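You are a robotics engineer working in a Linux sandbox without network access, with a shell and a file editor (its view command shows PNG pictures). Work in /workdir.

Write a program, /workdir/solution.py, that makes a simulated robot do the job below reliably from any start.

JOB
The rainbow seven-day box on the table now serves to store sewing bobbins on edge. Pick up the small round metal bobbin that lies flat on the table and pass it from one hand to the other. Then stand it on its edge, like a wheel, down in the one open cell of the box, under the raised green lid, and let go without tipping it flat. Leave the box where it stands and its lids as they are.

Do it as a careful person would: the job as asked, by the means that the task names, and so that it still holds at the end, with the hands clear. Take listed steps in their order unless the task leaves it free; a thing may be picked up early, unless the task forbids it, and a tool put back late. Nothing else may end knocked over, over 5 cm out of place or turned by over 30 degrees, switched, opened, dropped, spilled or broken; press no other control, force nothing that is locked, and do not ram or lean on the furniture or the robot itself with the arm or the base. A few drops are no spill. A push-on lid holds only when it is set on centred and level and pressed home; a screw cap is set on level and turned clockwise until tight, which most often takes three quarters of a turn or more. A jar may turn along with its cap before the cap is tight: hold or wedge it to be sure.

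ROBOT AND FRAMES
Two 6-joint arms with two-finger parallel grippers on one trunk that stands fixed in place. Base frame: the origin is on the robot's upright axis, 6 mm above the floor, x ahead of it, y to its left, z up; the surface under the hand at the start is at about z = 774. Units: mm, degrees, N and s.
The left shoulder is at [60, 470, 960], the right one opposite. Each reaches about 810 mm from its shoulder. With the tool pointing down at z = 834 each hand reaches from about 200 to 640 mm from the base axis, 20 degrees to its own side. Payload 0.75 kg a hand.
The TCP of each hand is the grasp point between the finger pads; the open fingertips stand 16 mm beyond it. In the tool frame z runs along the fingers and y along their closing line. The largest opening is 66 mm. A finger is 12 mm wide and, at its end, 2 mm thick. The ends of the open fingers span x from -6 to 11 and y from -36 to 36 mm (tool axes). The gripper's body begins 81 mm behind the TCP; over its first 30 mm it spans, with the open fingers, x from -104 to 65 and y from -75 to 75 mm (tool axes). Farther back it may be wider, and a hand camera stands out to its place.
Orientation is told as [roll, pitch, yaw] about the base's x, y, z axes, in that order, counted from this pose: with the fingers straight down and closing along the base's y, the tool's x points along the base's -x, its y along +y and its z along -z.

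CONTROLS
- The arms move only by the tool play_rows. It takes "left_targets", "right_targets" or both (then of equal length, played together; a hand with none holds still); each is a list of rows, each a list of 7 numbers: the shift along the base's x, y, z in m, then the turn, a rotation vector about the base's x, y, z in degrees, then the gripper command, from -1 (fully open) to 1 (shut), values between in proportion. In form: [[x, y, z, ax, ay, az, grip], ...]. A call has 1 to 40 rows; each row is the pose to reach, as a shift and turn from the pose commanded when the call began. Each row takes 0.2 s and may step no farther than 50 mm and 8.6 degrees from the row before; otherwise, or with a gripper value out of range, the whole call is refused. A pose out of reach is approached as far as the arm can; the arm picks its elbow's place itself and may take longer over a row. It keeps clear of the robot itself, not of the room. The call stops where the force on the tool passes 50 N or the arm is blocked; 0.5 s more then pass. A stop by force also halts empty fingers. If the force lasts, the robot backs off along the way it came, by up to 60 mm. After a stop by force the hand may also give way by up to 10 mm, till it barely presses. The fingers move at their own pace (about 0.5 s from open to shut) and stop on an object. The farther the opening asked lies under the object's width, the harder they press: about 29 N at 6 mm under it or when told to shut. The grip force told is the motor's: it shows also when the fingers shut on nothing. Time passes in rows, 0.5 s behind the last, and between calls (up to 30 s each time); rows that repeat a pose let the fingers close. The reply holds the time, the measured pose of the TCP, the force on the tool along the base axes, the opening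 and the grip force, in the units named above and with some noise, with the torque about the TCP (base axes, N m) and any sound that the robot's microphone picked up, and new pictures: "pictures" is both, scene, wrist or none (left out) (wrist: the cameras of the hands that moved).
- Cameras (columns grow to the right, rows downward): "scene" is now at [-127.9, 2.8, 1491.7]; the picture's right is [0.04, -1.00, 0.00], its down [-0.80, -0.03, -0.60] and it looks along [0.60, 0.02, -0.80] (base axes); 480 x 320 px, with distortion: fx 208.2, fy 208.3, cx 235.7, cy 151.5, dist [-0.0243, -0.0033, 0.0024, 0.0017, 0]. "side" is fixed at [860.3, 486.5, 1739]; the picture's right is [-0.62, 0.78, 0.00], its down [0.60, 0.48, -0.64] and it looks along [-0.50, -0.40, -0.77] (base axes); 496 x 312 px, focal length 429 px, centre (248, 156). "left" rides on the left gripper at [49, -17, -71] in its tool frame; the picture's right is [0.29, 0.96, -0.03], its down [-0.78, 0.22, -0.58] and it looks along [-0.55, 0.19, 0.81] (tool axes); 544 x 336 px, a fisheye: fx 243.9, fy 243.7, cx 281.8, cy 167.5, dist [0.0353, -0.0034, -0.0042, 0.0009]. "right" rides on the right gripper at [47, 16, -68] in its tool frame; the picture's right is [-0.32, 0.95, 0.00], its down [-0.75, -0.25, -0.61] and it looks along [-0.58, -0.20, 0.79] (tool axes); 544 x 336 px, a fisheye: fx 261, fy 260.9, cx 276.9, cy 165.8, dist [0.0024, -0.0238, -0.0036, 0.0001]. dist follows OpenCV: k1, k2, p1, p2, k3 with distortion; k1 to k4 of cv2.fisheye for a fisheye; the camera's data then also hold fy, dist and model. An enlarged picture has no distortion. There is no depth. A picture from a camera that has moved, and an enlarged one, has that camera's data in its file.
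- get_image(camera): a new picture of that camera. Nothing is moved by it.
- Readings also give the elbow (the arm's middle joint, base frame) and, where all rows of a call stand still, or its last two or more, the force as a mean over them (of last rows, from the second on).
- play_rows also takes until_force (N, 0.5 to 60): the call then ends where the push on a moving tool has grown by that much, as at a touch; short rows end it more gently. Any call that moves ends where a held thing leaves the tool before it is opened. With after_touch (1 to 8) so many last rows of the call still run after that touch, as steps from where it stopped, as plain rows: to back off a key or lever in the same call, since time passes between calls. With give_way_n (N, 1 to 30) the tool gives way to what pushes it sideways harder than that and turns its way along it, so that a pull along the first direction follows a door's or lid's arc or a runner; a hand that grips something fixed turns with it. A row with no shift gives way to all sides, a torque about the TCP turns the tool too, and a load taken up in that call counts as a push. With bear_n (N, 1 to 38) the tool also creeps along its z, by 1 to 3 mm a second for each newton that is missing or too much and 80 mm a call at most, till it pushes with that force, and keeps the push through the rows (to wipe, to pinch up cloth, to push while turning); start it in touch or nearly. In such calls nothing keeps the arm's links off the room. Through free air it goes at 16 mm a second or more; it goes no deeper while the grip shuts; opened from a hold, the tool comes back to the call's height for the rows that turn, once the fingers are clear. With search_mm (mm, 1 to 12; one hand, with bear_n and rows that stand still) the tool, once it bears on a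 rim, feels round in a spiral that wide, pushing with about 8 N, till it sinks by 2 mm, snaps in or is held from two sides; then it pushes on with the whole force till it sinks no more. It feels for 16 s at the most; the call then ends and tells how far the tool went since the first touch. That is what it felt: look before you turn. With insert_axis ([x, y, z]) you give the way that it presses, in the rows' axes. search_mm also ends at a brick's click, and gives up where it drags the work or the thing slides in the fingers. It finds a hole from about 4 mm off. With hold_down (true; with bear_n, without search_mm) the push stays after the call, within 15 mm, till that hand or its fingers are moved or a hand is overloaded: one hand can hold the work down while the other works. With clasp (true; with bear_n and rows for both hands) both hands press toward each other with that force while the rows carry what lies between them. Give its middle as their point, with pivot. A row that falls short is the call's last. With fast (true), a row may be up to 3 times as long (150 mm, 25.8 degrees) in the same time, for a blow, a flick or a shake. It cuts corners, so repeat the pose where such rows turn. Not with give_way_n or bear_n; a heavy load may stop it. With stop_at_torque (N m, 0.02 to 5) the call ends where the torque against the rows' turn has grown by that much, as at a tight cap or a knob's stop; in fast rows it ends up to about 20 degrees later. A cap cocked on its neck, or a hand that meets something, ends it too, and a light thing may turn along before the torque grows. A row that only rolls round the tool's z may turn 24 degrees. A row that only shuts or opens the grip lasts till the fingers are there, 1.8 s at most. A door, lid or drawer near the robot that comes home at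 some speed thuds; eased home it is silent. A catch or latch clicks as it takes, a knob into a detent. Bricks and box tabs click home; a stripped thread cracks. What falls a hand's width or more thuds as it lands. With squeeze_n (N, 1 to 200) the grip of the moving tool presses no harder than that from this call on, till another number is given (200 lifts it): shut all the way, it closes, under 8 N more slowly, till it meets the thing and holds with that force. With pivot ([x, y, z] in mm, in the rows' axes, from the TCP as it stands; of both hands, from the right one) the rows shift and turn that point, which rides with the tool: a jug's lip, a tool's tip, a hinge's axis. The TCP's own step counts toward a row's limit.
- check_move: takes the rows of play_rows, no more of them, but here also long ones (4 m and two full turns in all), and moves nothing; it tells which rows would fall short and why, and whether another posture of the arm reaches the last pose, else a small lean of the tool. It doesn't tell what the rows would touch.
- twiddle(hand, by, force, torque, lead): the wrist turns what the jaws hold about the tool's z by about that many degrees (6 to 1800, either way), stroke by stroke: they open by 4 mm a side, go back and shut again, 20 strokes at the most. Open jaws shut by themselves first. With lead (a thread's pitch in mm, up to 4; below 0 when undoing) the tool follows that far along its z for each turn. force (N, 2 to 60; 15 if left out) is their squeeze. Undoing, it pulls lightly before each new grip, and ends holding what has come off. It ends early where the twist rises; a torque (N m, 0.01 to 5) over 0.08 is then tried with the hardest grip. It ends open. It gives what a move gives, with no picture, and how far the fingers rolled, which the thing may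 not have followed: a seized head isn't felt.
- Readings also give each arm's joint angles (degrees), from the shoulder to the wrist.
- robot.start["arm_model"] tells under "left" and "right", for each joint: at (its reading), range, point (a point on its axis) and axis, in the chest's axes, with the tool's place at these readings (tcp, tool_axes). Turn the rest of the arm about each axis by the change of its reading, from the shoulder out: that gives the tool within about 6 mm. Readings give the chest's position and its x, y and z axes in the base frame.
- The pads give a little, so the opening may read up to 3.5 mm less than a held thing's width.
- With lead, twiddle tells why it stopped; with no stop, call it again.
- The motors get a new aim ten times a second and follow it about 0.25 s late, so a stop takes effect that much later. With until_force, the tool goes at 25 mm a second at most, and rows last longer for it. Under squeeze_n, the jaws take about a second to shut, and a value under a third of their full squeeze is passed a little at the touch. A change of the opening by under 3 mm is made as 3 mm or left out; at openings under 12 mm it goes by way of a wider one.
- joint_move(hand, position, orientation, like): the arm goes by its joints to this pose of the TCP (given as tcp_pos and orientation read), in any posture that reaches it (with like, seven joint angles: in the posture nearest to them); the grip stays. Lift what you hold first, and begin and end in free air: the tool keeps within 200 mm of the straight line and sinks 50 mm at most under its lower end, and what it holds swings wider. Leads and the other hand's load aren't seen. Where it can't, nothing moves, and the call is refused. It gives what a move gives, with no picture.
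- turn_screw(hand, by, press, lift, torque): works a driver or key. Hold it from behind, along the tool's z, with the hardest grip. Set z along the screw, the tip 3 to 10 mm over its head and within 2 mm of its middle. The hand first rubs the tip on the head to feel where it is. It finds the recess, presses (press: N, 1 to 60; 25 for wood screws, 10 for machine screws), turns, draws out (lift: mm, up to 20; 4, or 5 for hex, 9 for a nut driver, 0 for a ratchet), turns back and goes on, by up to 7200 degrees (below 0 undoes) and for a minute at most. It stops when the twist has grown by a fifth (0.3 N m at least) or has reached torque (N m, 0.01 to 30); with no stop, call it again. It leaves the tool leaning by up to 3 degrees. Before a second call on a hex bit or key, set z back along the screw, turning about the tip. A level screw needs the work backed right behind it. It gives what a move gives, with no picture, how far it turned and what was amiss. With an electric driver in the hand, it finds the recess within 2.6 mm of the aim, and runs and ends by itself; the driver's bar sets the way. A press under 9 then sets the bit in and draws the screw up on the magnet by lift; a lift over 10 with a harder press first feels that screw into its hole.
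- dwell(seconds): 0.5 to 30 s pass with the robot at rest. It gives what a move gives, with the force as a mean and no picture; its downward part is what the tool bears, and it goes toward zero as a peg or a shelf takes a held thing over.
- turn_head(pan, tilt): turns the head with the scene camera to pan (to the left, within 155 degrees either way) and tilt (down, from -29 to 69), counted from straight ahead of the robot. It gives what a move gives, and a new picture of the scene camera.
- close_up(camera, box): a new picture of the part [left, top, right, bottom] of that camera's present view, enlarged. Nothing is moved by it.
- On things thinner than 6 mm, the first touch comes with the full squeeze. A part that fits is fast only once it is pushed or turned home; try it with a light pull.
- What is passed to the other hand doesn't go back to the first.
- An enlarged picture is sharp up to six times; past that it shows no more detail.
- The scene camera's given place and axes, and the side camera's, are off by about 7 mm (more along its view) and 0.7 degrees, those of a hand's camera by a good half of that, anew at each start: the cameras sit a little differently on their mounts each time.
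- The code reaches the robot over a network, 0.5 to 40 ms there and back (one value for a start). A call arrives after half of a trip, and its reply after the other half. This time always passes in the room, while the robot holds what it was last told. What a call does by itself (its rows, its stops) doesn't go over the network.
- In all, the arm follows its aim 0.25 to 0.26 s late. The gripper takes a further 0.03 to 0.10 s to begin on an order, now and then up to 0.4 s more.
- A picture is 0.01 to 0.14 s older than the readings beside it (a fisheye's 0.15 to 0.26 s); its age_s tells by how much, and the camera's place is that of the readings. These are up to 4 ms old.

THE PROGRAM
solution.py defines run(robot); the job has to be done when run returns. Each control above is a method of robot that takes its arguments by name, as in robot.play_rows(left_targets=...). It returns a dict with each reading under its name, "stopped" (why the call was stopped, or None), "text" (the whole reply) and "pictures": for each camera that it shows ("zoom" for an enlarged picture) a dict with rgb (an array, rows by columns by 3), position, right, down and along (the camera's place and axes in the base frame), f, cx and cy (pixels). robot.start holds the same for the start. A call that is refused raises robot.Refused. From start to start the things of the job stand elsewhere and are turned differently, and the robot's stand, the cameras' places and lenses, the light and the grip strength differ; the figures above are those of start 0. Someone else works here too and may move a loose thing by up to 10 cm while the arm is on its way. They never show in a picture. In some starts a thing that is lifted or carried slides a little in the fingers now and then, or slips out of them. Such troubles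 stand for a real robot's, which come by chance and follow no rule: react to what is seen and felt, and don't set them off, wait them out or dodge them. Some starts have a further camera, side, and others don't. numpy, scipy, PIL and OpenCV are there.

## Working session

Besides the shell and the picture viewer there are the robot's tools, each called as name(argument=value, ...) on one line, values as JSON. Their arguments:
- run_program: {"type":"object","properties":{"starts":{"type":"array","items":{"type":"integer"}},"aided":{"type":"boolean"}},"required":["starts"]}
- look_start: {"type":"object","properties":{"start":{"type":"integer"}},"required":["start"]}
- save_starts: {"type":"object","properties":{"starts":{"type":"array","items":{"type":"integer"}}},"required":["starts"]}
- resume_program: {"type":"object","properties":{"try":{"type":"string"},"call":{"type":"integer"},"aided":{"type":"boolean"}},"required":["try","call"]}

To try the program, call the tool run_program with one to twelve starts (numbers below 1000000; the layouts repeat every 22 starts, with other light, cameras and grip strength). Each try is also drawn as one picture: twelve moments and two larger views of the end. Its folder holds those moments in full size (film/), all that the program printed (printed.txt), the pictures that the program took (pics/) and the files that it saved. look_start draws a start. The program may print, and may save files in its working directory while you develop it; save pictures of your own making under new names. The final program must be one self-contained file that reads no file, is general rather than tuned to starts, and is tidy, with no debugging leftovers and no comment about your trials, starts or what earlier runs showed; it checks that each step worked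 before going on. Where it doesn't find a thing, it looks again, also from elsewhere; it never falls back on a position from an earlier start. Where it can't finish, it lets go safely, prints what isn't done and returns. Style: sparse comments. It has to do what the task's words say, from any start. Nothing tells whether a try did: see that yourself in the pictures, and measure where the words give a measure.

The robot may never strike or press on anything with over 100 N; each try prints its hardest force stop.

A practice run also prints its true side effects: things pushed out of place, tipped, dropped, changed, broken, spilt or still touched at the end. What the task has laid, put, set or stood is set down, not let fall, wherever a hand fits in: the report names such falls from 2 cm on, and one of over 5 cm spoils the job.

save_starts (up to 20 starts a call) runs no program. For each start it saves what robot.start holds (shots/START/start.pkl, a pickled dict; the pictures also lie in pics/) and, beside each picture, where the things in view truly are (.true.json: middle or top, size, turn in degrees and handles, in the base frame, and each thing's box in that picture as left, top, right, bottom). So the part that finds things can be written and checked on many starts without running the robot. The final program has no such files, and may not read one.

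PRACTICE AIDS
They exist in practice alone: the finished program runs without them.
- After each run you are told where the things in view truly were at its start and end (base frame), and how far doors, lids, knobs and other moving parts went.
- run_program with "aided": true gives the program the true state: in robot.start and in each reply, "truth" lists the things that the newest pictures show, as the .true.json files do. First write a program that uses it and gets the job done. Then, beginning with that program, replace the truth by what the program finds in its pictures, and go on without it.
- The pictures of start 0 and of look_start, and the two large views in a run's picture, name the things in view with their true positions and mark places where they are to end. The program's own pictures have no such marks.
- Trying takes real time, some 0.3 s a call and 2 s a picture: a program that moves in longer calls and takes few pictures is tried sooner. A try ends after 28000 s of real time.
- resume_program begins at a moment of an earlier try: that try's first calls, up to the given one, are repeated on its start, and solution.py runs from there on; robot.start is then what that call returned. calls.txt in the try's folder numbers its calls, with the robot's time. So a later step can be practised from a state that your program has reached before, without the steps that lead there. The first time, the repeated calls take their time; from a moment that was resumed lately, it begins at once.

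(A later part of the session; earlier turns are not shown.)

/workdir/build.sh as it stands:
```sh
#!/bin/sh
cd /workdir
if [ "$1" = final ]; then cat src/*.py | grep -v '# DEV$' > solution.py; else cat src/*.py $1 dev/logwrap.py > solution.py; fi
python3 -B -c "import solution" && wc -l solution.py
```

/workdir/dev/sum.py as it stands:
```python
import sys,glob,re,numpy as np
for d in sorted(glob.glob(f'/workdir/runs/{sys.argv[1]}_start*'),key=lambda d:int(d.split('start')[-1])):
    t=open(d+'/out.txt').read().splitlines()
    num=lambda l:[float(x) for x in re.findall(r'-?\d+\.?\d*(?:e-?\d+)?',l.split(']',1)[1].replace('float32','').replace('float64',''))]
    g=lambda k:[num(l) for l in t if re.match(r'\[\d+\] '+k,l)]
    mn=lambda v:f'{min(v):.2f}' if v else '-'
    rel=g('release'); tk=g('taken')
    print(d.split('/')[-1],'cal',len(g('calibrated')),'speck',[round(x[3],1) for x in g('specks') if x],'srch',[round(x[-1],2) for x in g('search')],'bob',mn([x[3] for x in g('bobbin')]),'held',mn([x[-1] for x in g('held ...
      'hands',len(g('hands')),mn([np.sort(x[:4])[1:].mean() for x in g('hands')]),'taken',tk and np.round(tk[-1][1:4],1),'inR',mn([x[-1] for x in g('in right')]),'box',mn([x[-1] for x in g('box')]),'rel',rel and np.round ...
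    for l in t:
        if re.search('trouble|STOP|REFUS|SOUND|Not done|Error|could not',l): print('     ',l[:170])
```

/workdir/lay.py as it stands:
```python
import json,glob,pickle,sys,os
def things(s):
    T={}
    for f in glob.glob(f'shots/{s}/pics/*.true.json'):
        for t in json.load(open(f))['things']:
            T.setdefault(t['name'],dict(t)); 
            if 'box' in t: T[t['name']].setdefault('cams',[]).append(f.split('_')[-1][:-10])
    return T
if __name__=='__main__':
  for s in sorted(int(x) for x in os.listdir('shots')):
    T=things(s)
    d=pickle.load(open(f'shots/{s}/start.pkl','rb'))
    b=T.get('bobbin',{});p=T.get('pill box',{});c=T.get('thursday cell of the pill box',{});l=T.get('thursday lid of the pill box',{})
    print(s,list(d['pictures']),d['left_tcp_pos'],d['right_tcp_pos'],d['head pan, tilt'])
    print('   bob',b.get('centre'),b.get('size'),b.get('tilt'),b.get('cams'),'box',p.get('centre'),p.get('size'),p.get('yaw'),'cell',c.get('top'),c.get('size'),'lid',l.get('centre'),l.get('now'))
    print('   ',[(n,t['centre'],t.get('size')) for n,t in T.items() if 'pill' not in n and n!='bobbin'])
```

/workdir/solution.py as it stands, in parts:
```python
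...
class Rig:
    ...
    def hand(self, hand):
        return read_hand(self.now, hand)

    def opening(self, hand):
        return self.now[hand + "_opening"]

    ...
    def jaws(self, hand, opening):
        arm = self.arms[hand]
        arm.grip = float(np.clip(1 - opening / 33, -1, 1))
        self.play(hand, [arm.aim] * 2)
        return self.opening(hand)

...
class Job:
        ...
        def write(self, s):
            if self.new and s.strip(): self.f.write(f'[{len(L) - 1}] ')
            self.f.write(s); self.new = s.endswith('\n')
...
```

run_program(starts=[45,47,48,49,50,52,54,55,56,58])

```text
start 45: the program ran to its end; ended at 117 s after 83 calls; force stops 0; side effects: none; picture: runs/011_start45/film.png
truly, at the start (base frame, mm): bobbin middle [423.0, 49.0, 777.0], turned -90.0 degrees; thursday cell of the pill box top [501.0, -81.0, 774.0], turned 32.0 degrees; monday lid of the pill box middle [436.0, -124.0, 796.0], turned to -0.0 degrees (shut 0.0, open 125.0); tuesday lid of the pill box middle [458.0, -110.0, 796.0], turned to -0.0 degrees (shut 0.0, open 125.0); thursday lid of the pill box middle [483.0, -52.0, 813.0], turned to 125.0 degrees (shut 0.0, open 125.0); wednesday lid of the pill box middle [480.0, -96.0, 796.0], turned to -0.0 degrees (shut 0.0, open 125.0); pill box middle [501.0, -81.0, 783.0], turned 32.0 degrees; friday lid of the pill box middle [524.0, -68.0, 796.0], turned to -0.0 degrees (shut 0.0, open 125.0); saturday lid of the pill box middle [546.0, -54.0, 796.0], turned to -0.0 degrees (shut 0.0, open 125.0); sunday lid of the pill box middle [568.0, -40.0, 796.0], turned to -0.0 degrees (shut 0.0, open 125.0); sugar loaf slice middle [593.0, 296.0, 788.0], turned -86.0 degrees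; saucer middle [593.0, 296.0, 781.0], turned -109.0 degrees
truly, at the end (base frame, mm): bobbin middle [503.0, -79.0, 786.0], turned -148.0 degrees; thursday cell of the pill box top [501.0, -81.0, 774.0], turned 32.0 degrees; monday lid of the pill box middle [436.0, -124.0, 796.0], turned to -0.0 degrees (shut 0.0, open 125.0); sugar loaf slice middle [593.0, 296.0, 788.0], turned -86.0 degrees; saucer middle [593.0, 296.0, 781.0], turned -109.0 degrees; tuesday lid of the pill box middle [458.0, -110.0, 796.0], turned to -0.0 degrees (shut 0.0, open 125.0); wednesday lid of the pill box middle [480.0, -96.0, 796.0], turned to -0.0 degrees (shut 0.0, open 125.0)
truly, parts that move: monday lid of the pill box turns from 0 (shut) to 125 (open) degrees: -0 at the start, -0 to -0 on the way, -0 at the end; tuesday lid of the pill box turns from 0 (shut) to 125 (open) degrees: -0 at the start, -0 to -0 on the way, -0 at the end; thursday lid of the pill box turns from 0 (shut) to 125 (open) degrees: 125 at the start, 125 to 125 on the way, 125 at the end; wednesday lid of the pill box turns from 0 (shut) to 125 (open) degrees: -0 at the start, -0 to -0 on the way, -0 at the end; friday lid of the pill box turns from 0 (shut) to 125 (open) degrees: -0 at the start, -0 to -0 on the way, -0 at the end; saturday lid of the pill box turns from 0 (shut) to 125 (open) degrees: -0 at the start, -0 to -0 on the way, -0 at the end; sunday lid of the pill box turns from 0 (shut) to 125 (open) degrees: -0 at the start, -0 to -0 on the way, -0 at the end
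[83] The bobbin was passed from the left hand to the right and stands on its edge in the open cell.

start 47: the program ran to its end; ended at 118 s after 83 calls; force stops 0; side effects: none; picture: runs/011_start47/film.png
truly, at the start (base frame, mm): bobbin middle [437.0, 115.0, 779.0], turned 114.0 degrees; thursday cell of the pill box top [348.0, -163.0, 776.0], turned 173.0 degrees; thursday lid of the pill box middle [344.0, -197.0, 815.0], turned to 125.0 degrees (shut 0.0, open 125.0); friday lid of the pill box middle [322.0, -159.0, 798.0], turned to -0.0 degrees (shut 0.0, open 125.0); saturday lid of the pill box middle [296.0, -156.0, 798.0], turned to -0.0 degrees (shut 0.0, open 125.0); sunday lid of the pill box middle [270.0, -153.0, 798.0], turned to -0.0 degrees (shut 0.0, open 125.0); wednesday lid of the pill box middle [374.0, -165.0, 798.0], turned to -0.0 degrees (shut 0.0, open 125.0); tuesday lid of the pill box middle [399.0, -169.0, 798.0], turned to -0.0 degrees (shut 0.0, open 125.0); pill box middle [348.0, -163.0, 785.0], turned 173.0 degrees; sugar loaf slice middle [559.0, 321.0, 790.0], turned -90.0 degrees; monday lid of the pill box middle [425.0, -172.0, 798.0], turned to -0.0 degrees (shut 0.0, open 125.0); saucer middle [559.0, 321.0, 783.0], turned -112.0 degrees; copper jug middle [699.0, 323.0, 855.0], turned -50.0 degrees
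truly, at the end (base frame, mm): bobbin middle [349.0, -163.0, 788.0], turned 172.0 degrees; thursday cell of the pill box top [348.0, -163.0, 776.0], turned 173.0 degrees; thursday lid of the pill box middle [344.0, -197.0, 815.0], turned to 125.0 degrees (shut 0.0, open 125.0); saturday lid of the pill box middle [296.0, -156.0, 798.0], turned to -0.0 degrees (shut 0.0, open 125.0); sunday lid of the pill box middle [270.0, -153.0, 798.0], turned to -0.0 degrees (shut 0.0, open 125.0); friday lid of the pill box middle [322.0, -159.0, 798.0], turned to -0.0 degrees (shut 0.0, open 125.0); wednesday lid of the pill box middle [374.0, -165.0, 798.0], turned to -0.0 degrees (shut 0.0, open 125.0); pill box middle [348.0, -163.0, 785.0], turned 173.0 degrees; tuesday lid of the pill box middle [399.0, -169.0, 798.0], turned to -0.0 degrees (shut 0.0, open 125.0); monday lid of the pill box middle [425.0, -172.0, 798.0], turned to -0.0 degrees (shut 0.0, open 125.0); sugar loaf slice middle [559.0, 321.0, 790.0], turned -90.0 degrees; saucer middle [559.0, 321.0, 783.0], turned -112.0 degrees; sugar hammer middle [607.0, 490.0, 785.0], turned -2.0 degrees
truly, parts that move: thursday lid of the pill box turns from 0 (shut) to 125 (open) degrees: 125 at the start, 125 to 125 on the way, 125 at the end; friday lid of the pill box turns from 0 (shut) to 125 (open) degrees: -0 at the start, -0 to -0 on the way, -0 at the end; saturday lid of the pill box turns from 0 (shut) to 125 (open) degrees: -0 at the start, -0 to -0 on the way, -0 at the end; sunday lid of the pill box turns from 0 (shut) to 125 (open) degrees: -0 at the start, -0 to -0 on the way, -0 at the end; wednesday lid of the pill box turns from 0 (shut) to 125 (open) degrees: -0 at the start, -0 to -0 on the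 way, -0 at the end; tuesday lid of the pill box turns from 0 (shut) to 125 (open) degrees: -0 at the start, -0 to -0 on the way, -0 at the end; monday lid of the pill box turns from 0 (shut) to 125 (open) degrees: -0 at the start, -0 to -0 on the way, -0 at the end
[83] The bobbin was passed from the left hand to the right and stands on its edge in the open cell.

start 48: the program ran to its end; ended at 115 s after 83 calls; force stops 0; side effects: none; picture: runs/011_start48/film.png
truly, at the start (base frame, mm): bobbin middle [348.0, 154.0, 789.0], turned -36.0 degrees; thursday cell of the pill box top [432.0, -183.0, 785.0], turned -78.0 degrees; thursday lid of the pill box middle [466.0, -176.0, 825.0], turned to 125.0 degrees (shut 0.0, open 125.0); wednesday lid of the pill box middle [426.0, -158.0, 808.0], turned to -0.0 degrees (shut 0.0, open 125.0); friday lid of the pill box middle [436.0, -209.0, 808.0], turned to -0.0 degrees (shut 0.0, open 125.0); tuesday lid of the pill box middle [420.0, -133.0, 808.0], turned to -0.0 degrees (shut 0.0, open 125.0); saturday lid of the pill box middle [442.0, -234.0, 808.0], turned to -0.0 degrees (shut 0.0, open 125.0); monday lid of the pill box middle [415.0, -107.0, 808.0], turned to -0.0 degrees (shut 0.0, open 125.0); pill box middle [432.0, -183.0, 795.0], turned -78.0 degrees; sunday lid of the pill box middle [447.0, -260.0, 808.0], turned to -0.0 degrees (shut 0.0, open 125.0)
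truly, at the end (base frame, mm): bobbin middle [433.0, -181.0, 797.0], turned 102.0 degrees; thursday cell of the pill box top [432.0, -183.0, 785.0], turned -78.0 degrees; sunday lid of the pill box middle [447.0, -260.0, 808.0], turned to -0.0 degrees (shut 0.0, open 125.0); saturday lid of the pill box middle [442.0, -234.0, 808.0], turned to -0.0 degrees (shut 0.0, open 125.0); friday lid of the pill box middle [436.0, -209.0, 808.0], turned to -0.0 degrees (shut 0.0, open 125.0); sugar loaf slice middle [534.0, 363.0, 800.0], turned -88.0 degrees; saucer middle [534.0, 363.0, 793.0], turned -110.0 degrees; pill box middle [432.0, -183.0, 795.0], turned -78.0 degrees; thursday lid of the pill box middle [466.0, -176.0, 825.0], turned to 125.0 degrees (shut 0.0, open 125.0); wednesday lid of the pill box middle [426.0, -158.0, 808.0], turned to -0.0 degrees (shut 0.0, open 125.0); tuesday lid of the pill box middle [420.0, -133.0, 808.0], turned to -0.0 degrees (shut 0.0, open 125.0); monday lid of the pill box middle [415.0, -107.0, 808.0], turned to -0.0 degrees (shut 0.0, open 125.0); sugar hammer middle [618.0, 501.0, 794.0], turned -42.0 degrees
truly, parts that move: thursday lid of the pill box turns from 0 (shut) to 125 (open) degrees: 125 at the start, 125 to 125 on the way, 125 at the end; wednesday lid of the pill box turns from 0 (shut) to 125 (open) degrees: -0 at the start, -0 to -0 on the way, -0 at the end; friday lid of the pill box turns from 0 (shut) to 125 (open) degrees: -0 at the start, -0 to -0 on the way, -0 at the end; tuesday lid of the pill box turns from 0 (shut) to 125 (open) degrees: -0 at the start, -0 to -0 on the way, -0 at the end; saturday lid of the pill box turns from 0 (shut) to 125 (open) degrees: -0 at the start, -0 to -0 on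 the way, -0 at the end; monday lid of the pill box turns from 0 (shut) to 125 (open) degrees: -0 at the start, -0 to -0 on the way, -0 at the end; sunday lid of the pill box turns from 0 (shut) to 125 (open) degrees: -0 at the start, -0 to -0 on the way, -0 at the end
[83] The bobbin was passed from the left hand to the right and stands on its edge in the open cell.

start 49: the program ran to its end; ended at 116 s after 85 calls; force stops 0; side effects: none; picture: runs/011_start49/film.png
truly, at the start (base frame, mm): bobbin middle [377.0, 81.0, 781.0], turned -178.0 degrees; thursday cell of the pill box top [440.0, -102.0, 777.0], turned 50.0 degrees; monday lid of the pill box middle [390.0, -163.0, 799.0], turned to -0.0 degrees (shut 0.0, open 125.0); tuesday lid of the pill box middle [407.0, -143.0, 799.0], turned to -0.0 degrees (shut 0.0, open 125.0); thursday lid of the pill box middle [413.0, -80.0, 816.0], turned to 125.0 degrees (shut 0.0, open 125.0); wednesday lid of the pill box middle [424.0, -123.0, 799.0], turned to -0.0 degrees (shut 0.0, open 125.0); friday lid of the pill box middle [457.0, -83.0, 799.0], turned to -0.0 degrees (shut 0.0, open 125.0); pill box middle [440.0, -102.0, 786.0], turned 50.0 degrees; saturday lid of the pill box middle [474.0, -63.0, 799.0], turned to -0.0 degrees (shut 0.0, open 125.0); sunday lid of the pill box middle [490.0, -43.0, 799.0], turned to -0.0 degrees (shut 0.0, open 125.0); sugar loaf slice middle [540.0, 297.0, 792.0], turned -43.0 degrees; saucer middle [540.0, 297.0, 784.0], turned -64.0 degrees
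truly, at the end (base frame, mm): bobbin middle [438.0, -103.0, 789.0], turned -130.0 degrees; thursday cell of the pill box top [440.0, -102.0, 777.0], turned 50.0 degrees; monday lid of the pill box middle [390.0, -163.0, 799.0], turned to -0.0 degrees (shut 0.0, open 125.0); sugar loaf slice middle [540.0, 297.0, 792.0], turned -43.0 degrees; saucer middle [540.0, 297.0, 784.0], turned -64.0 degrees; tuesday lid of the pill box middle [407.0, -143.0, 799.0], turned to -0.0 degrees (shut 0.0, open 125.0); wednesday lid of the pill box middle [424.0, -123.0, 799.0], turned to -0.0 degrees (shut 0.0, open 125.0); thursday lid of the pill box middle [413.0, -80.0, 816.0], turned to 125.0 degrees (shut 0.0, open 125.0); pill box middle [440.0, -102.0, 786.0], turned 50.0 degrees; friday lid of the pill box middle [457.0, -83.0, 799.0], turned to -0.0 degrees (shut 0.0, open 125.0)
truly, parts that move: monday lid of the pill box turns from 0 (shut) to 125 (open) degrees: -0 at the start, -0 to -0 on the way, -0 at the end; tuesday lid of the pill box turns from 0 (shut) to 125 (open) degrees: -0 at the start, -0 to -0 on the way, -0 at the end; thursday lid of the pill box turns from 0 (shut) to 125 (open) degrees: 125 at the start, 125 to 125 on the way, 125 at the end; wednesday lid of the pill box turns from 0 (shut) to 125 (open) degrees: -0 at the start, -0 to -0 on the way, -0 at the end; friday lid of the pill box turns from 0 (shut) to 125 (open) degrees: -0 at the start, -0 to -0 on the way, -0 at the end; saturday lid of the pill box turns from 0 (shut) to 125 (open) degrees: -0 at the start, -0 to -0 on the way, -0 at the end; sunday lid of the pill box turns from 0 (shut) to 125 (open) degrees: -0 at the start, -0 to -0 on the way, -0 at the end
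[85] The bobbin was passed from the left hand to the right and stands on its edge in the open cell.

start 50: the program ran to its end; ended at 118 s after 83 calls; force stops 0; side effects: none; picture: runs/011_start50/film.png
truly, at the start (base frame, mm): bobbin middle [543.0, 112.0, 792.0], turned 66.0 degrees; thursday cell of the pill box top [445.0, -100.0, 788.0], turned 171.0 degrees; thursday lid of the pill box middle [439.0, -134.0, 828.0], turned to 125.0 degrees (shut 0.0, open 125.0); sunday lid of the pill box middle [368.0, -87.0, 811.0], turned to -0.0 degrees (shut 0.0, open 125.0); saturday lid of the pill box middle [393.0, -91.0, 811.0], turned to -0.0 degrees (shut 0.0, open 125.0); friday lid of the pill box middle [419.0, -95.0, 811.0], turned to -0.0 degrees (shut 0.0, open 125.0); wednesday lid of the pill box middle [471.0, -103.0, 811.0], turned to -0.0 degrees (shut 0.0, open 125.0); pill box middle [445.0, -100.0, 798.0], turned 171.0 degrees; tuesday lid of the pill box middle [496.0, -108.0, 811.0], turned to -0.0 degrees (shut 0.0, open 125.0); monday lid of the pill box middle [522.0, -112.0, 811.0], turned to -0.0 degrees (shut 0.0, open 125.0)
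truly, at the end (base frame, mm): bobbin middle [444.0, -100.0, 800.0], turned -7.0 degrees; thursday cell of the pill box top [445.0, -100.0, 788.0], turned 171.0 degrees; sugar loaf slice middle [552.0, 402.0, 804.0], turned -95.0 degrees; saucer middle [552.0, 402.0, 796.0], turned -115.0 degrees; thursday lid of the pill box middle [439.0, -134.0, 828.0], turned to 125.0 degrees (shut 0.0, open 125.0); sunday lid of the pill box middle [368.0, -87.0, 811.0], turned to -0.0 degrees (shut 0.0, open 125.0); saturday lid of the pill box middle [393.0, -91.0, 811.0], turned to -0.0 degrees (shut 0.0, open 125.0); friday lid of the pill box middle [419.0, -95.0, 811.0], turned to -0.0 degrees (shut 0.0, open 125.0); pill box middle [445.0, -100.0, 798.0], turned 171.0 degrees; wednesday lid of the pill box middle [471.0, -103.0, 811.0], turned to -0.0 degrees (shut 0.0, open 125.0); tuesday lid of the pill box middle [496.0, -108.0, 811.0], turned to -0.0 degrees (shut 0.0, open 125.0)
truly, parts that move: thursday lid of the pill box turns from 0 (shut) to 125 (open) degrees: 125 at the start, 125 to 125 on the way, 125 at the end; sunday lid of the pill box turns from 0 (shut) to 125 (open) degrees: -0 at the start, -0 to -0 on the way, -0 at the end; saturday lid of the pill box turns from 0 (shut) to 125 (open) degrees: -0 at the start, -0 to -0 on the way, -0 at the end; friday lid of the pill box turns from 0 (shut) to 125 (open) degrees: -0 at the start, -0 to -0 on the way, -0 at the end; wednesday lid of the pill box turns from 0 (shut) to 125 (open) degrees: -0 at the start, -0 to -0 on the way, -0 at the end; tuesday lid of the pill box turns from 0 (shut) to 125 (open) degrees: -0 at the start, -0 to -0 on the way, -0 at the end; monday lid of the pill box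 turns from 0 (shut) to 125 (open) degrees: -0 at the start, -0 to -0 on the way, -0 at the end
[83] The bobbin was passed from the left hand to the right and stands on its edge in the open cell.

start 52: the program ran to its end; ended at 126 s after 85 calls; force stops 0; side effects: none; picture: runs/011_start52/film.png
truly, at the start (base frame, mm): bobbin middle [533.0, 257.0, 777.0], turned 41.0 degrees; thursday cell of the pill box top [462.0, -34.0, 774.0], turned -83.0 degrees; monday lid of the pill box middle [451.0, 43.0, 796.0], turned to -0.0 degrees (shut 0.0, open 125.0); tuesday lid of the pill box middle [455.0, 18.0, 796.0], turned to -0.0 degrees (shut 0.0, open 125.0); wednesday lid of the pill box middle [458.0, -8.0, 796.0], turned to -0.0 degrees (shut 0.0, open 125.0); friday lid of the pill box middle [465.0, -60.0, 796.0], turned to -0.0 degrees (shut 0.0, open 125.0); saturday lid of the pill box middle [468.0, -85.0, 796.0], turned to -0.0 degrees (shut 0.0, open 125.0); thursday lid of the pill box middle [496.0, -29.0, 813.0], turned to 125.0 degrees (shut 0.0, open 125.0); sunday lid of the pill box middle [471.0, -111.0, 796.0], turned to -0.0 degrees (shut 0.0, open 125.0); pill box middle [462.0, -34.0, 783.0], turned -83.0 degrees; sugar loaf slice middle [516.0, 487.0, 789.0], turned -86.0 degrees; saucer middle [516.0, 487.0, 781.0], turned -107.0 degrees; copper jug middle [701.0, 411.0, 853.0], turned 52.0 degrees
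truly, at the end (base frame, mm): bobbin middle [461.0, -34.0, 786.0], turned 99.0 degrees; thursday cell of the pill box top [462.0, -34.0, 774.0], turned -83.0 degrees; sugar loaf slice middle [516.0, 487.0, 789.0], turned -86.0 degrees; saucer middle [516.0, 487.0, 781.0], turned -107.0 degrees; sunday lid of the pill box middle [471.0, -111.0, 796.0], turned to -0.0 degrees (shut 0.0, open 125.0)
truly, parts that move: monday lid of the pill box turns from 0 (shut) to 125 (open) degrees: -0 at the start, -0 to -0 on the way, -0 at the end; tuesday lid of the pill box turns from 0 (shut) to 125 (open) degrees: -0 at the start, -0 to -0 on the way, -0 at the end; wednesday lid of the pill box turns from 0 (shut) to 125 (open) degrees: -0 at the start, -0 to -0 on the way, -0 at the end; friday lid of the pill box turns from 0 (shut) to 125 (open) degrees: -0 at the start, -0 to -0 on the way, -0 at the end; saturday lid of the pill box turns from 0 (shut) to 125 (open) degrees: -0 at the start, -0 to -0 on the way, -0 at the end; thursday lid of the pill box turns from 0 (shut) to 125 (open) degrees: 125 at the start, 125 to 125 on the way, 125 at the end; sunday lid of the pill box turns from 0 (shut) to 125 (open) degrees: -0 at the start, -0 to -0 on the way, -0 at the end
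[85] The bobbin was passed from the left hand to the right and stands on its edge in the open cell.

start 54: the program ran to its end; ended at 164 s after 104 calls; force stops 0; side effects: none; picture: runs/011_start54/film.png
truly, at the start (base frame, mm): bobbin middle [537.0, 167.0, 781.0], turned 80.0 degrees; thursday cell of the pill box top [448.0, -126.0, 777.0], turned 92.0 degrees; thursday lid of the pill box middle [414.0, -127.0, 817.0], turned to 125.0 degrees (shut 0.0, open 125.0); friday lid of the pill box middle [448.0, -100.0, 800.0], turned to -0.0 degrees (shut 0.0, open 125.0); saturday lid of the pill box middle [446.0, -74.0, 800.0], turned to -0.0 degrees (shut 0.0, open 125.0); wednesday lid of the pill box middle [450.0, -152.0, 800.0], turned to -0.0 degrees (shut 0.0, open 125.0); sunday lid of the pill box middle [445.0, -48.0, 800.0], turned to -0.0 degrees (shut 0.0, open 125.0); tuesday lid of the pill box middle [451.0, -178.0, 800.0], turned to -0.0 degrees (shut 0.0, open 125.0); pill box middle [448.0, -126.0, 787.0], turned 92.0 degrees; monday lid of the pill box middle [452.0, -204.0, 800.0], turned to -0.0 degrees (shut 0.0, open 125.0); sugar loaf slice middle [678.0, 280.0, 792.0], turned -95.0 degrees; saucer middle [678.0, 280.0, 784.0], turned -118.0 degrees
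truly, at the end (base frame, mm): bobbin middle [446.0, -125.0, 789.0], turned -90.0 degrees; thursday cell of the pill box top [448.0, -126.0, 777.0], turned 92.0 degrees; monday lid of the pill box middle [452.0, -204.0, 800.0], turned to -0.0 degrees (shut 0.0, open 125.0); tuesday lid of the pill box middle [451.0, -178.0, 800.0], turned to -0.0 degrees (shut 0.0, open 125.0); thursday lid of the pill box middle [414.0, -127.0, 817.0], turned to 125.0 degrees (shut 0.0, open 125.0); wednesday lid of the pill box middle [450.0, -152.0, 800.0], turned to -0.0 degrees (shut 0.0, open 125.0); pill box middle [448.0, -126.0, 787.0], turned 92.0 degrees; friday lid of the pill box middle [448.0, -100.0, 800.0], turned to -0.0 degrees (shut 0.0, open 125.0); saturday lid of the pill box middle [446.0, -74.0, 800.0], turned to -0.0 degrees (shut 0.0, open 125.0)
truly, parts that move: thursday lid of the pill box turns from 0 (shut) to 125 (open) degrees: 125 at the start, 125 to 125 on the way, 125 at the end; friday lid of the pill box turns from 0 (shut) to 125 (open) degrees: -0 at the start, -0 to -0 on the way, -0 at the end; saturday lid of the pill box turns from 0 (shut) to 125 (open) degrees: -0 at the start, -0 to -0 on the way, -0 at the end; wednesday lid of the pill box turns from 0 (shut) to 125 (open) degrees: -0 at the start, -0 to -0 on the way, -0 at the end; sunday lid of the pill box turns from 0 (shut) to 125 (open) degrees: -0 at the start, -0 to -0 on the way, -0 at the end; tuesday lid of the pill box turns from 0 (shut) to 125 (open) degrees: -0 at the start, -0 to -0 on the way, -0 at the end; monday lid of the pill box turns from 0 (shut) to 125 (open) degrees: -0 at the start, -0 to -0 on the way, -0 at the end
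[104] The bobbin was passed from the left hand to the right and stands on its edge in the open cell.

start 55: the program ran to its end; ended at 129 s after 87 calls; force stops 0; side effects: none; picture: runs/011_start55/film.png
truly, at the start (base frame, mm): bobbin middle [501.0, 182.0, 776.0], turned -53.0 degrees; thursday cell of the pill box top [553.0, -212.0, 772.0], turned -52.0 degrees; monday lid of the pill box middle [503.0, -151.0, 795.0], turned to -0.0 degrees (shut 0.0, open 125.0); tuesday lid of the pill box middle [519.0, -171.0, 795.0], turned to -0.0 degrees (shut 0.0, open 125.0); wednesday lid of the pill box middle [536.0, -192.0, 795.0], turned to -0.0 degrees (shut 0.0, open 125.0); thursday lid of the pill box middle [579.0, -190.0, 811.0], turned to 125.0 degrees (shut 0.0, open 125.0); pill box middle [553.0, -212.0, 781.0], turned -52.0 degrees; friday lid of the pill box middle [568.0, -233.0, 795.0], turned to -0.0 degrees (shut 0.0, open 125.0); saturday lid of the pill box middle [584.0, -253.0, 795.0], turned to -0.0 degrees (shut 0.0, open 125.0)
truly, at the end (base frame, mm): bobbin middle [555.0, -213.0, 784.0], turned -51.0 degrees; thursday cell of the pill box top [553.0, -212.0, 772.0], turned -52.0 degrees; sugar loaf slice middle [567.0, 373.0, 788.0], turned -58.0 degrees; saucer middle [567.0, 373.0, 780.0], turned -79.0 degrees; wednesday lid of the pill box middle [536.0, -192.0, 795.0], turned to -0.0 degrees (shut 0.0, open 125.0); tuesday lid of the pill box middle [519.0, -171.0, 795.0], turned to -0.0 degrees (shut 0.0, open 125.0); friday lid of the pill box middle [568.0, -233.0, 795.0], turned to -0.0 degrees (shut 0.0, open 125.0); monday lid of the pill box middle [503.0, -151.0, 795.0], turned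 to -0.0 degrees (shut 0.0, open 125.0); saturday lid of the pill box middle [584.0, -253.0, 795.0], turned to -0.0 degrees (shut 0.0, open 125.0); pill box middle [553.0, -212.0, 781.0], turned -52.0 degrees; sunday lid of the pill box middle [600.0, -273.0, 795.0], turned to -0.0 degrees (shut 0.0, open 125.0); sugar hammer middle [585.0, 512.0, 781.0], turned 8.0 degrees; thursday lid of the pill box middle [579.0, -190.0, 811.0], turned to 125.0 degrees (shut 0.0, open 125.0)
truly, parts that move: monday lid of the pill box turns from 0 (shut) to 125 (open) degrees: -0 at the start, -0 to -0 on the way, -0 at the end; tuesday lid of the pill box turns from 0 (shut) to 125 (open) degrees: -0 at the start, -0 to -0 on the way, -0 at the end; wednesday lid of the pill box turns from 0 (shut) to 125 (open) degrees: -0 at the start, -0 to -0 on the way, -0 at the end; thursday lid of the pill box turns from 0 (shut) to 125 (open) degrees: 125 at the start, 125 to 125 on the way, 125 at the end; friday lid of the pill box turns from 0 (shut) to 125 (open) degrees: -0 at the start, -0 to -0 on the way, -0 at the end; saturday lid of the pill box turns from 0 (shut) to 125 (open) degrees: -0 at the start, -0 to -0 on the way, -0 at the end; sunday lid of the pill box turns from 0 (shut) to 125 (open) degrees: -0 at the start, -0 to -0 on the way, -0 at the end
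[87] The bobbin was passed from the left hand to the right and stands on its edge in the open cell.

start 56: the program ran to its end; ended at 131 s after 91 calls; force stops 0; side effects: none; picture: runs/011_start56/film.png
truly, at the start (base frame, mm): bobbin middle [626.0, 247.0, 778.0], turned 71.0 degrees; thursday cell of the pill box top [490.0, -33.0, 774.0], turned -105.0 degrees; sunday lid of the pill box middle [469.0, -108.0, 796.0], turned to -0.0 degrees (shut 0.0, open 125.0); saturday lid of the pill box middle [476.0, -83.0, 796.0], turned to -0.0 degrees (shut 0.0, open 125.0); friday lid of the pill box middle [482.0, -58.0, 796.0], turned to -0.0 degrees (shut 0.0, open 125.0); thursday lid of the pill box middle [523.0, -42.0, 813.0], turned to 125.0 degrees (shut 0.0, open 125.0); wednesday lid of the pill box middle [496.0, -8.0, 796.0], turned to -0.0 degrees (shut 0.0, open 125.0); pill box middle [490.0, -33.0, 783.0], turned -105.0 degrees; tuesday lid of the pill box middle [503.0, 17.0, 796.0], turned to -0.0 degrees (shut 0.0, open 125.0); monday lid of the pill box middle [510.0, 42.0, 796.0], turned to -0.0 degrees (shut 0.0, open 125.0); sugar loaf slice middle [558.0, 432.0, 789.0], turned -49.0 degrees; saucer middle [558.0, 432.0, 781.0], turned -70.0 degrees; copper jug middle [723.0, 419.0, 853.0], turned -44.0 degrees; sugar hammer middle [647.0, 546.0, 783.0], turned -4.0 degrees
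truly, at the end (base frame, mm): bobbin middle [490.0, -33.0, 786.0], turned 74.0 degrees; thursday cell of the pill box top [490.0, -33.0, 774.0], turned -105.0 degrees; sugar loaf slice middle [558.0, 432.0, 789.0], turned -49.0 degrees; saucer middle [558.0, 432.0, 781.0], turned -70.0 degrees; sunday lid of the pill box middle [469.0, -108.0, 796.0], turned to -0.0 degrees (shut 0.0, open 125.0)
truly, parts that move: sunday lid of the pill box turns from 0 (shut) to 125 (open) degrees: -0 at the start, -0 to -0 on the way, -0 at the end; saturday lid of the pill box turns from 0 (shut) to 125 (open) degrees: -0 at the start, -0 to -0 on the way, -0 at the end; friday lid of the pill box turns from 0 (shut) to 125 (open) degrees: -0 at the start, -0 to -0 on the way, -0 at the end; thursday lid of the pill box turns from 0 (shut) to 125 (open) degrees: 125 at the start, 125 to 125 on the way, 125 at the end; wednesday lid of the pill box turns from 0 (shut) to 125 (open) degrees: -0 at the start, -0 to -0 on the way, -0 at the end; tuesday lid of the pill box turns from 0 (shut) to 125 (open) degrees: -0 at the start, -0 to -0 on the way, -0 at the end; monday lid of the pill box turns from 0 (shut) to 125 (open) degrees: -0 at the start, -0 to -0 on the way, -0 at the end
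[91] The bobbin was passed from the left hand to the right and stands on its edge in the open cell.

start 58: the program ran to its end; ended at 128 s after 85 calls; force stops 0; side effects: none; picture: runs/011_start58/film.png
truly, at the start (base frame, mm): bobbin middle [543.0, 188.0, 794.0], turned -50.0 degrees; thursday cell of the pill box top [518.0, -68.0, 790.0], turned -59.0 degrees; monday lid of the pill box middle [477.0, -2.0, 812.0], turned to -0.0 degrees (shut 0.0, open 125.0); tuesday lid of the pill box middle [490.0, -24.0, 812.0], turned to -0.0 degrees (shut 0.0, open 125.0); wednesday lid of the pill box middle [504.0, -47.0, 812.0], turned to -0.0 degrees (shut 0.0, open 125.0); friday lid of the pill box middle [531.0, -91.0, 812.0], turned to -0.0 degrees (shut 0.0, open 125.0); thursday lid of the pill box middle [547.0, -51.0, 829.0], turned to 125.0 degrees (shut 0.0, open 125.0); pill box middle [518.0, -68.0, 799.0], turned -59.0 degrees; saturday lid of the pill box middle [544.0, -113.0, 812.0], turned to -0.0 degrees (shut 0.0, open 125.0); sunday lid of the pill box middle [558.0, -135.0, 812.0], turned to -0.0 degrees (shut 0.0, open 125.0); sugar loaf slice middle [576.0, 338.0, 805.0], turned -85.0 degrees; saucer middle [576.0, 338.0, 797.0], turned -107.0 degrees
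truly, at the end (base frame, mm): bobbin middle [521.0, -66.0, 802.0], turned -58.0 degrees; thursday cell of the pill box top [518.0, -68.0, 790.0], turned -59.0 degrees; sugar loaf slice middle [576.0, 338.0, 805.0], turned -85.0 degrees; saucer middle [576.0, 338.0, 797.0], turned -107.0 degrees; sugar hammer middle [589.0, 471.0, 799.0], turned 6.0 degrees; sugar breaking block middle [575.0, 677.0, 817.0], turned -57.0 degrees
truly, parts that move: monday lid of the pill box turns from 0 (shut) to 125 (open) degrees: -0 at the start, -0 to -0 on the way, -0 at the end; tuesday lid of the pill box turns from 0 (shut) to 125 (open) degrees: -0 at the start, -0 to -0 on the way, -0 at the end; wednesday lid of the pill box turns from 0 (shut) to 125 (open) degrees: -0 at the start, -0 to -0 on the way, -0 at the end; friday lid of the pill box turns from 0 (shut) to 125 (open) degrees: -0 at the start, -0 to -0 on the way, -0 at the end; thursday lid of the pill box turns from 0 (shut) to 125 (open) degrees: 125 at the start, 125 to 125 on the way, 125 at the end; saturday lid of the pill box turns from 0 (shut) to 125 (open) degrees: -0 at the start, -0 to -0 on the way, -0 at the end; sunday lid of the pill box turns from 0 (shut) to 125 (open) degrees: -0 at the start, -0 to -0 on the way, -0 at the end
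[85] The bobbin was passed from the left hand to the right and stands on its edge in the open cell.
```

```bash
cd /workdir && python3 dev/sum.py 011
```

```text
011_start45 cal 2 speck [6.2] srch [0.89] bob 0.88 held 0.93 hands 5 0.85 taken [0.6 0.1 1.1] inR 0.70 box 0.92 rel [ 1.  -0.  -8.8] chk 0.82
011_start47 cal 2 speck [5.8] srch [0.88] bob 0.82 held 0.86 hands 5 0.85 taken [ 1.2 -0.5  1. ] inR 0.78 box 0.66 rel [ 0.6 -1.9 -9.4] chk 0.86
011_start48 cal 2 speck [6.6] srch [0.88] bob 0.90 held 0.93 hands 5 0.91 taken [1.1 0.8 0. ] inR 0.80 box 0.74 rel [ 0.  -0.4 -9.1] chk 0.80
011_start49 cal 2 speck [5.7] srch [0.89] bob 0.85 held 0.92 hands 5 0.86 taken [0.6 1.  1.4] inR 0.72 box 0.78 rel [ -1.   -0.5 -10.2] chk 0.94
011_start50 cal 2 speck [5.6] srch [0.96] bob 0.89 held 0.93 hands 5 0.87 taken [1.8 0.4 0.8] inR 0.78 box 0.77 rel [-0.6  0.1 -9.9] chk 0.87
011_start52 cal 2 speck [5.6] srch [0.88] bob 0.80 held 0.90 hands 5 0.76 taken [ 0.5  0.5 -0.5] inR 0.72 box 0.74 rel [  0.3  -1.6 -10. ] chk 0.96
011_start54 cal 2 speck [6.4, 4.9] srch [0.88, 0.86] bob 0.89 held 0.89 hands 5 0.87 taken [-0.1 -0.9  1.4] inR 0.89 box 0.71 rel [-0.5 -0.8 -8.9] chk 0.98
      [26] Going on after a trouble: the bobbin is no longer where it was seen.
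011_start55 cal 2 speck [4.2] srch [0.79] bob 0.90 held 0.92 hands 5 0.82 taken [ 0.1 -0.1  1.8] inR 0.78 box 0.74 rel [ -0.2  -0.1 -10.9] chk 0.95
011_start56 cal 2 speck [5.5] srch [0.83] bob 0.87 held 0.77 hands 7 0.85 taken [0.3 0.2 0.8] inR 0.81 box 0.69 rel [-0.2 -0.7 -8.5] chk 0.93
011_start58 cal 2 speck [5.7] srch [0.84] bob 0.89 held 0.93 hands 5 0.90 taken [ 0.2 -0.8  1.1] inR 0.88 box 0.70 rel [  0.9   1.6 -10.7] chk 0.92
```

View /workdir/runs/011_start54/film.png

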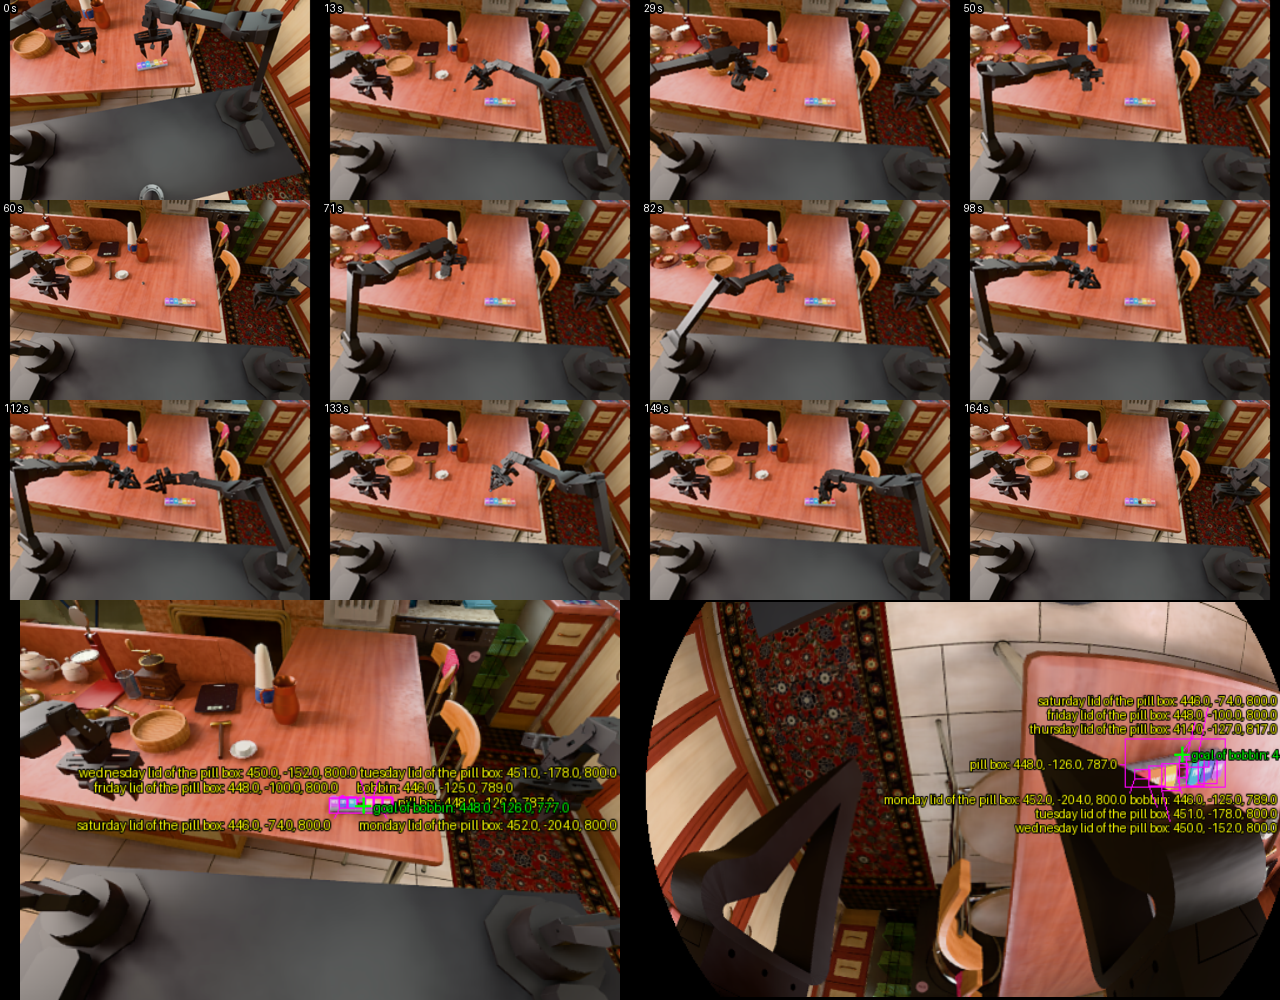

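```bash
cd /workdir && mkdir -p keep && ./build.sh final && cp solution.py keep/v1_final.py && cp -r src keep/src_v1 && cat > dev/inject.py <<'EOF'


def _inject(points):
    """Test only: lets the bobbin fall once, to exercise the recovery."""
    state = {'n': {}, 'todo': None}
    def wrap(name):
        old = getattr(Job, name)
        def new(self, *a, **k):
            if state['todo'] is None:
                b = [t for t in self.rig.robot.start.get('truth') or [] if t['name'] == 'pill box']
                state['todo'] = points.get(tuple(int(v) for v in b[0]['centre'][:2]), ()) if b else ()
            state['n'][name] = state['n'].get(name, 0) + 1
            if state['todo'] == (name, state['n'][name]) and self.holder:
                print('INJECT drop', state['todo'], self.rig.hand(self.holder)[:3, 3])
                self.rig.jaws(self.holder, self.rig.opening(self.holder) + 9); self.rig.jaws(self.holder, 0)
            return old(self, *a, **k)
        setattr(Job, name, new)
    for name in {p[0] for p in points.values()}: wrap(name)
EOF
cat > dev/mkinj.py <<'EOF'
import sys,os; os.chdir('/workdir'); sys.path.append('.')
from lay import things
d={}
for a in sys.argv[1:]:
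    s,n,k=a.split(':'); d[tuple(int(v) for v in things(int(s)%22)['pill box']['centre'][:2])]=(n,int(k))
open('dev/inj_now.py','w').write(open('dev/inject.py').read()+f'\n_inject({d})\n')
EOF
sed -i "s/'trouble|/'INJECT|trouble|/" dev/sum.py
python3 dev/mkinj.py 13:check_rim_grip:1 15:see_hands:2 16:check_face_grip:1 17:check_face_grip:2 && ./build.sh dev/inj_now.py
```

```text
1218 solution.py
1300 solution.py
```

```bash
cd /workdir && ls && cat build.sh && wc -l src/* && cat dev/inj_now.py
```

```text
build.sh
dev
keep
lay.py
mont.py
pics
runs
shots
solution.py
src
start0
v
#!/bin/sh
cd /workdir
if [ "$1" = final ]; then cat src/*.py | grep -v '# DEV$' > solution.py; else cat src/*.py $1 dev/logwrap.py > solution.py; fi
python3 -B -c "import solution" && wc -l solution.py
   66 src/10_geo.py
  151 src/20_fit.py
  283 src/30_things.py
  226 src/40_rig.py
   63 src/50_survey.py
  448 src/60_job.py
 1237 total


def _inject(points):
    """Test only: lets the bobbin fall once, to exercise the recovery."""
    state = {'n': {}, 'todo': None}
    def wrap(name):
        old = getattr(Job, name)
        def new(self, *a, **k):
            if state['todo'] is None:
                b = [t for t in self.rig.robot.start.get('truth') or [] if t['name'] == 'pill box']
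                state['todo'] = points.get(tuple(int(v) for v in b[0]['centre'][:2]), ()) if b else ()
            state['n'][name] = state['n'].get(name, 0) + 1
            if state['todo'] == (name, state['n'][name]) and self.holder:
                print('INJECT drop', state['todo'], self.rig.hand(self.holder)[:3, 3])
                self.rig.jaws(self.holder, self.rig.opening(self.holder) + 9); self.rig.jaws(self.holder, 0)
            return old(self, *a, **k)
        setattr(Job, name, new)
    for name in {p[0] for p in points.values()}: wrap(name)

_inject({(353, -64): ('check_rim_grip', 1), (368, -139): ('see_hands', 2), (405, -154): ('check_face_grip', 1), (414, -134): ('check_face_grip', 2)})
```

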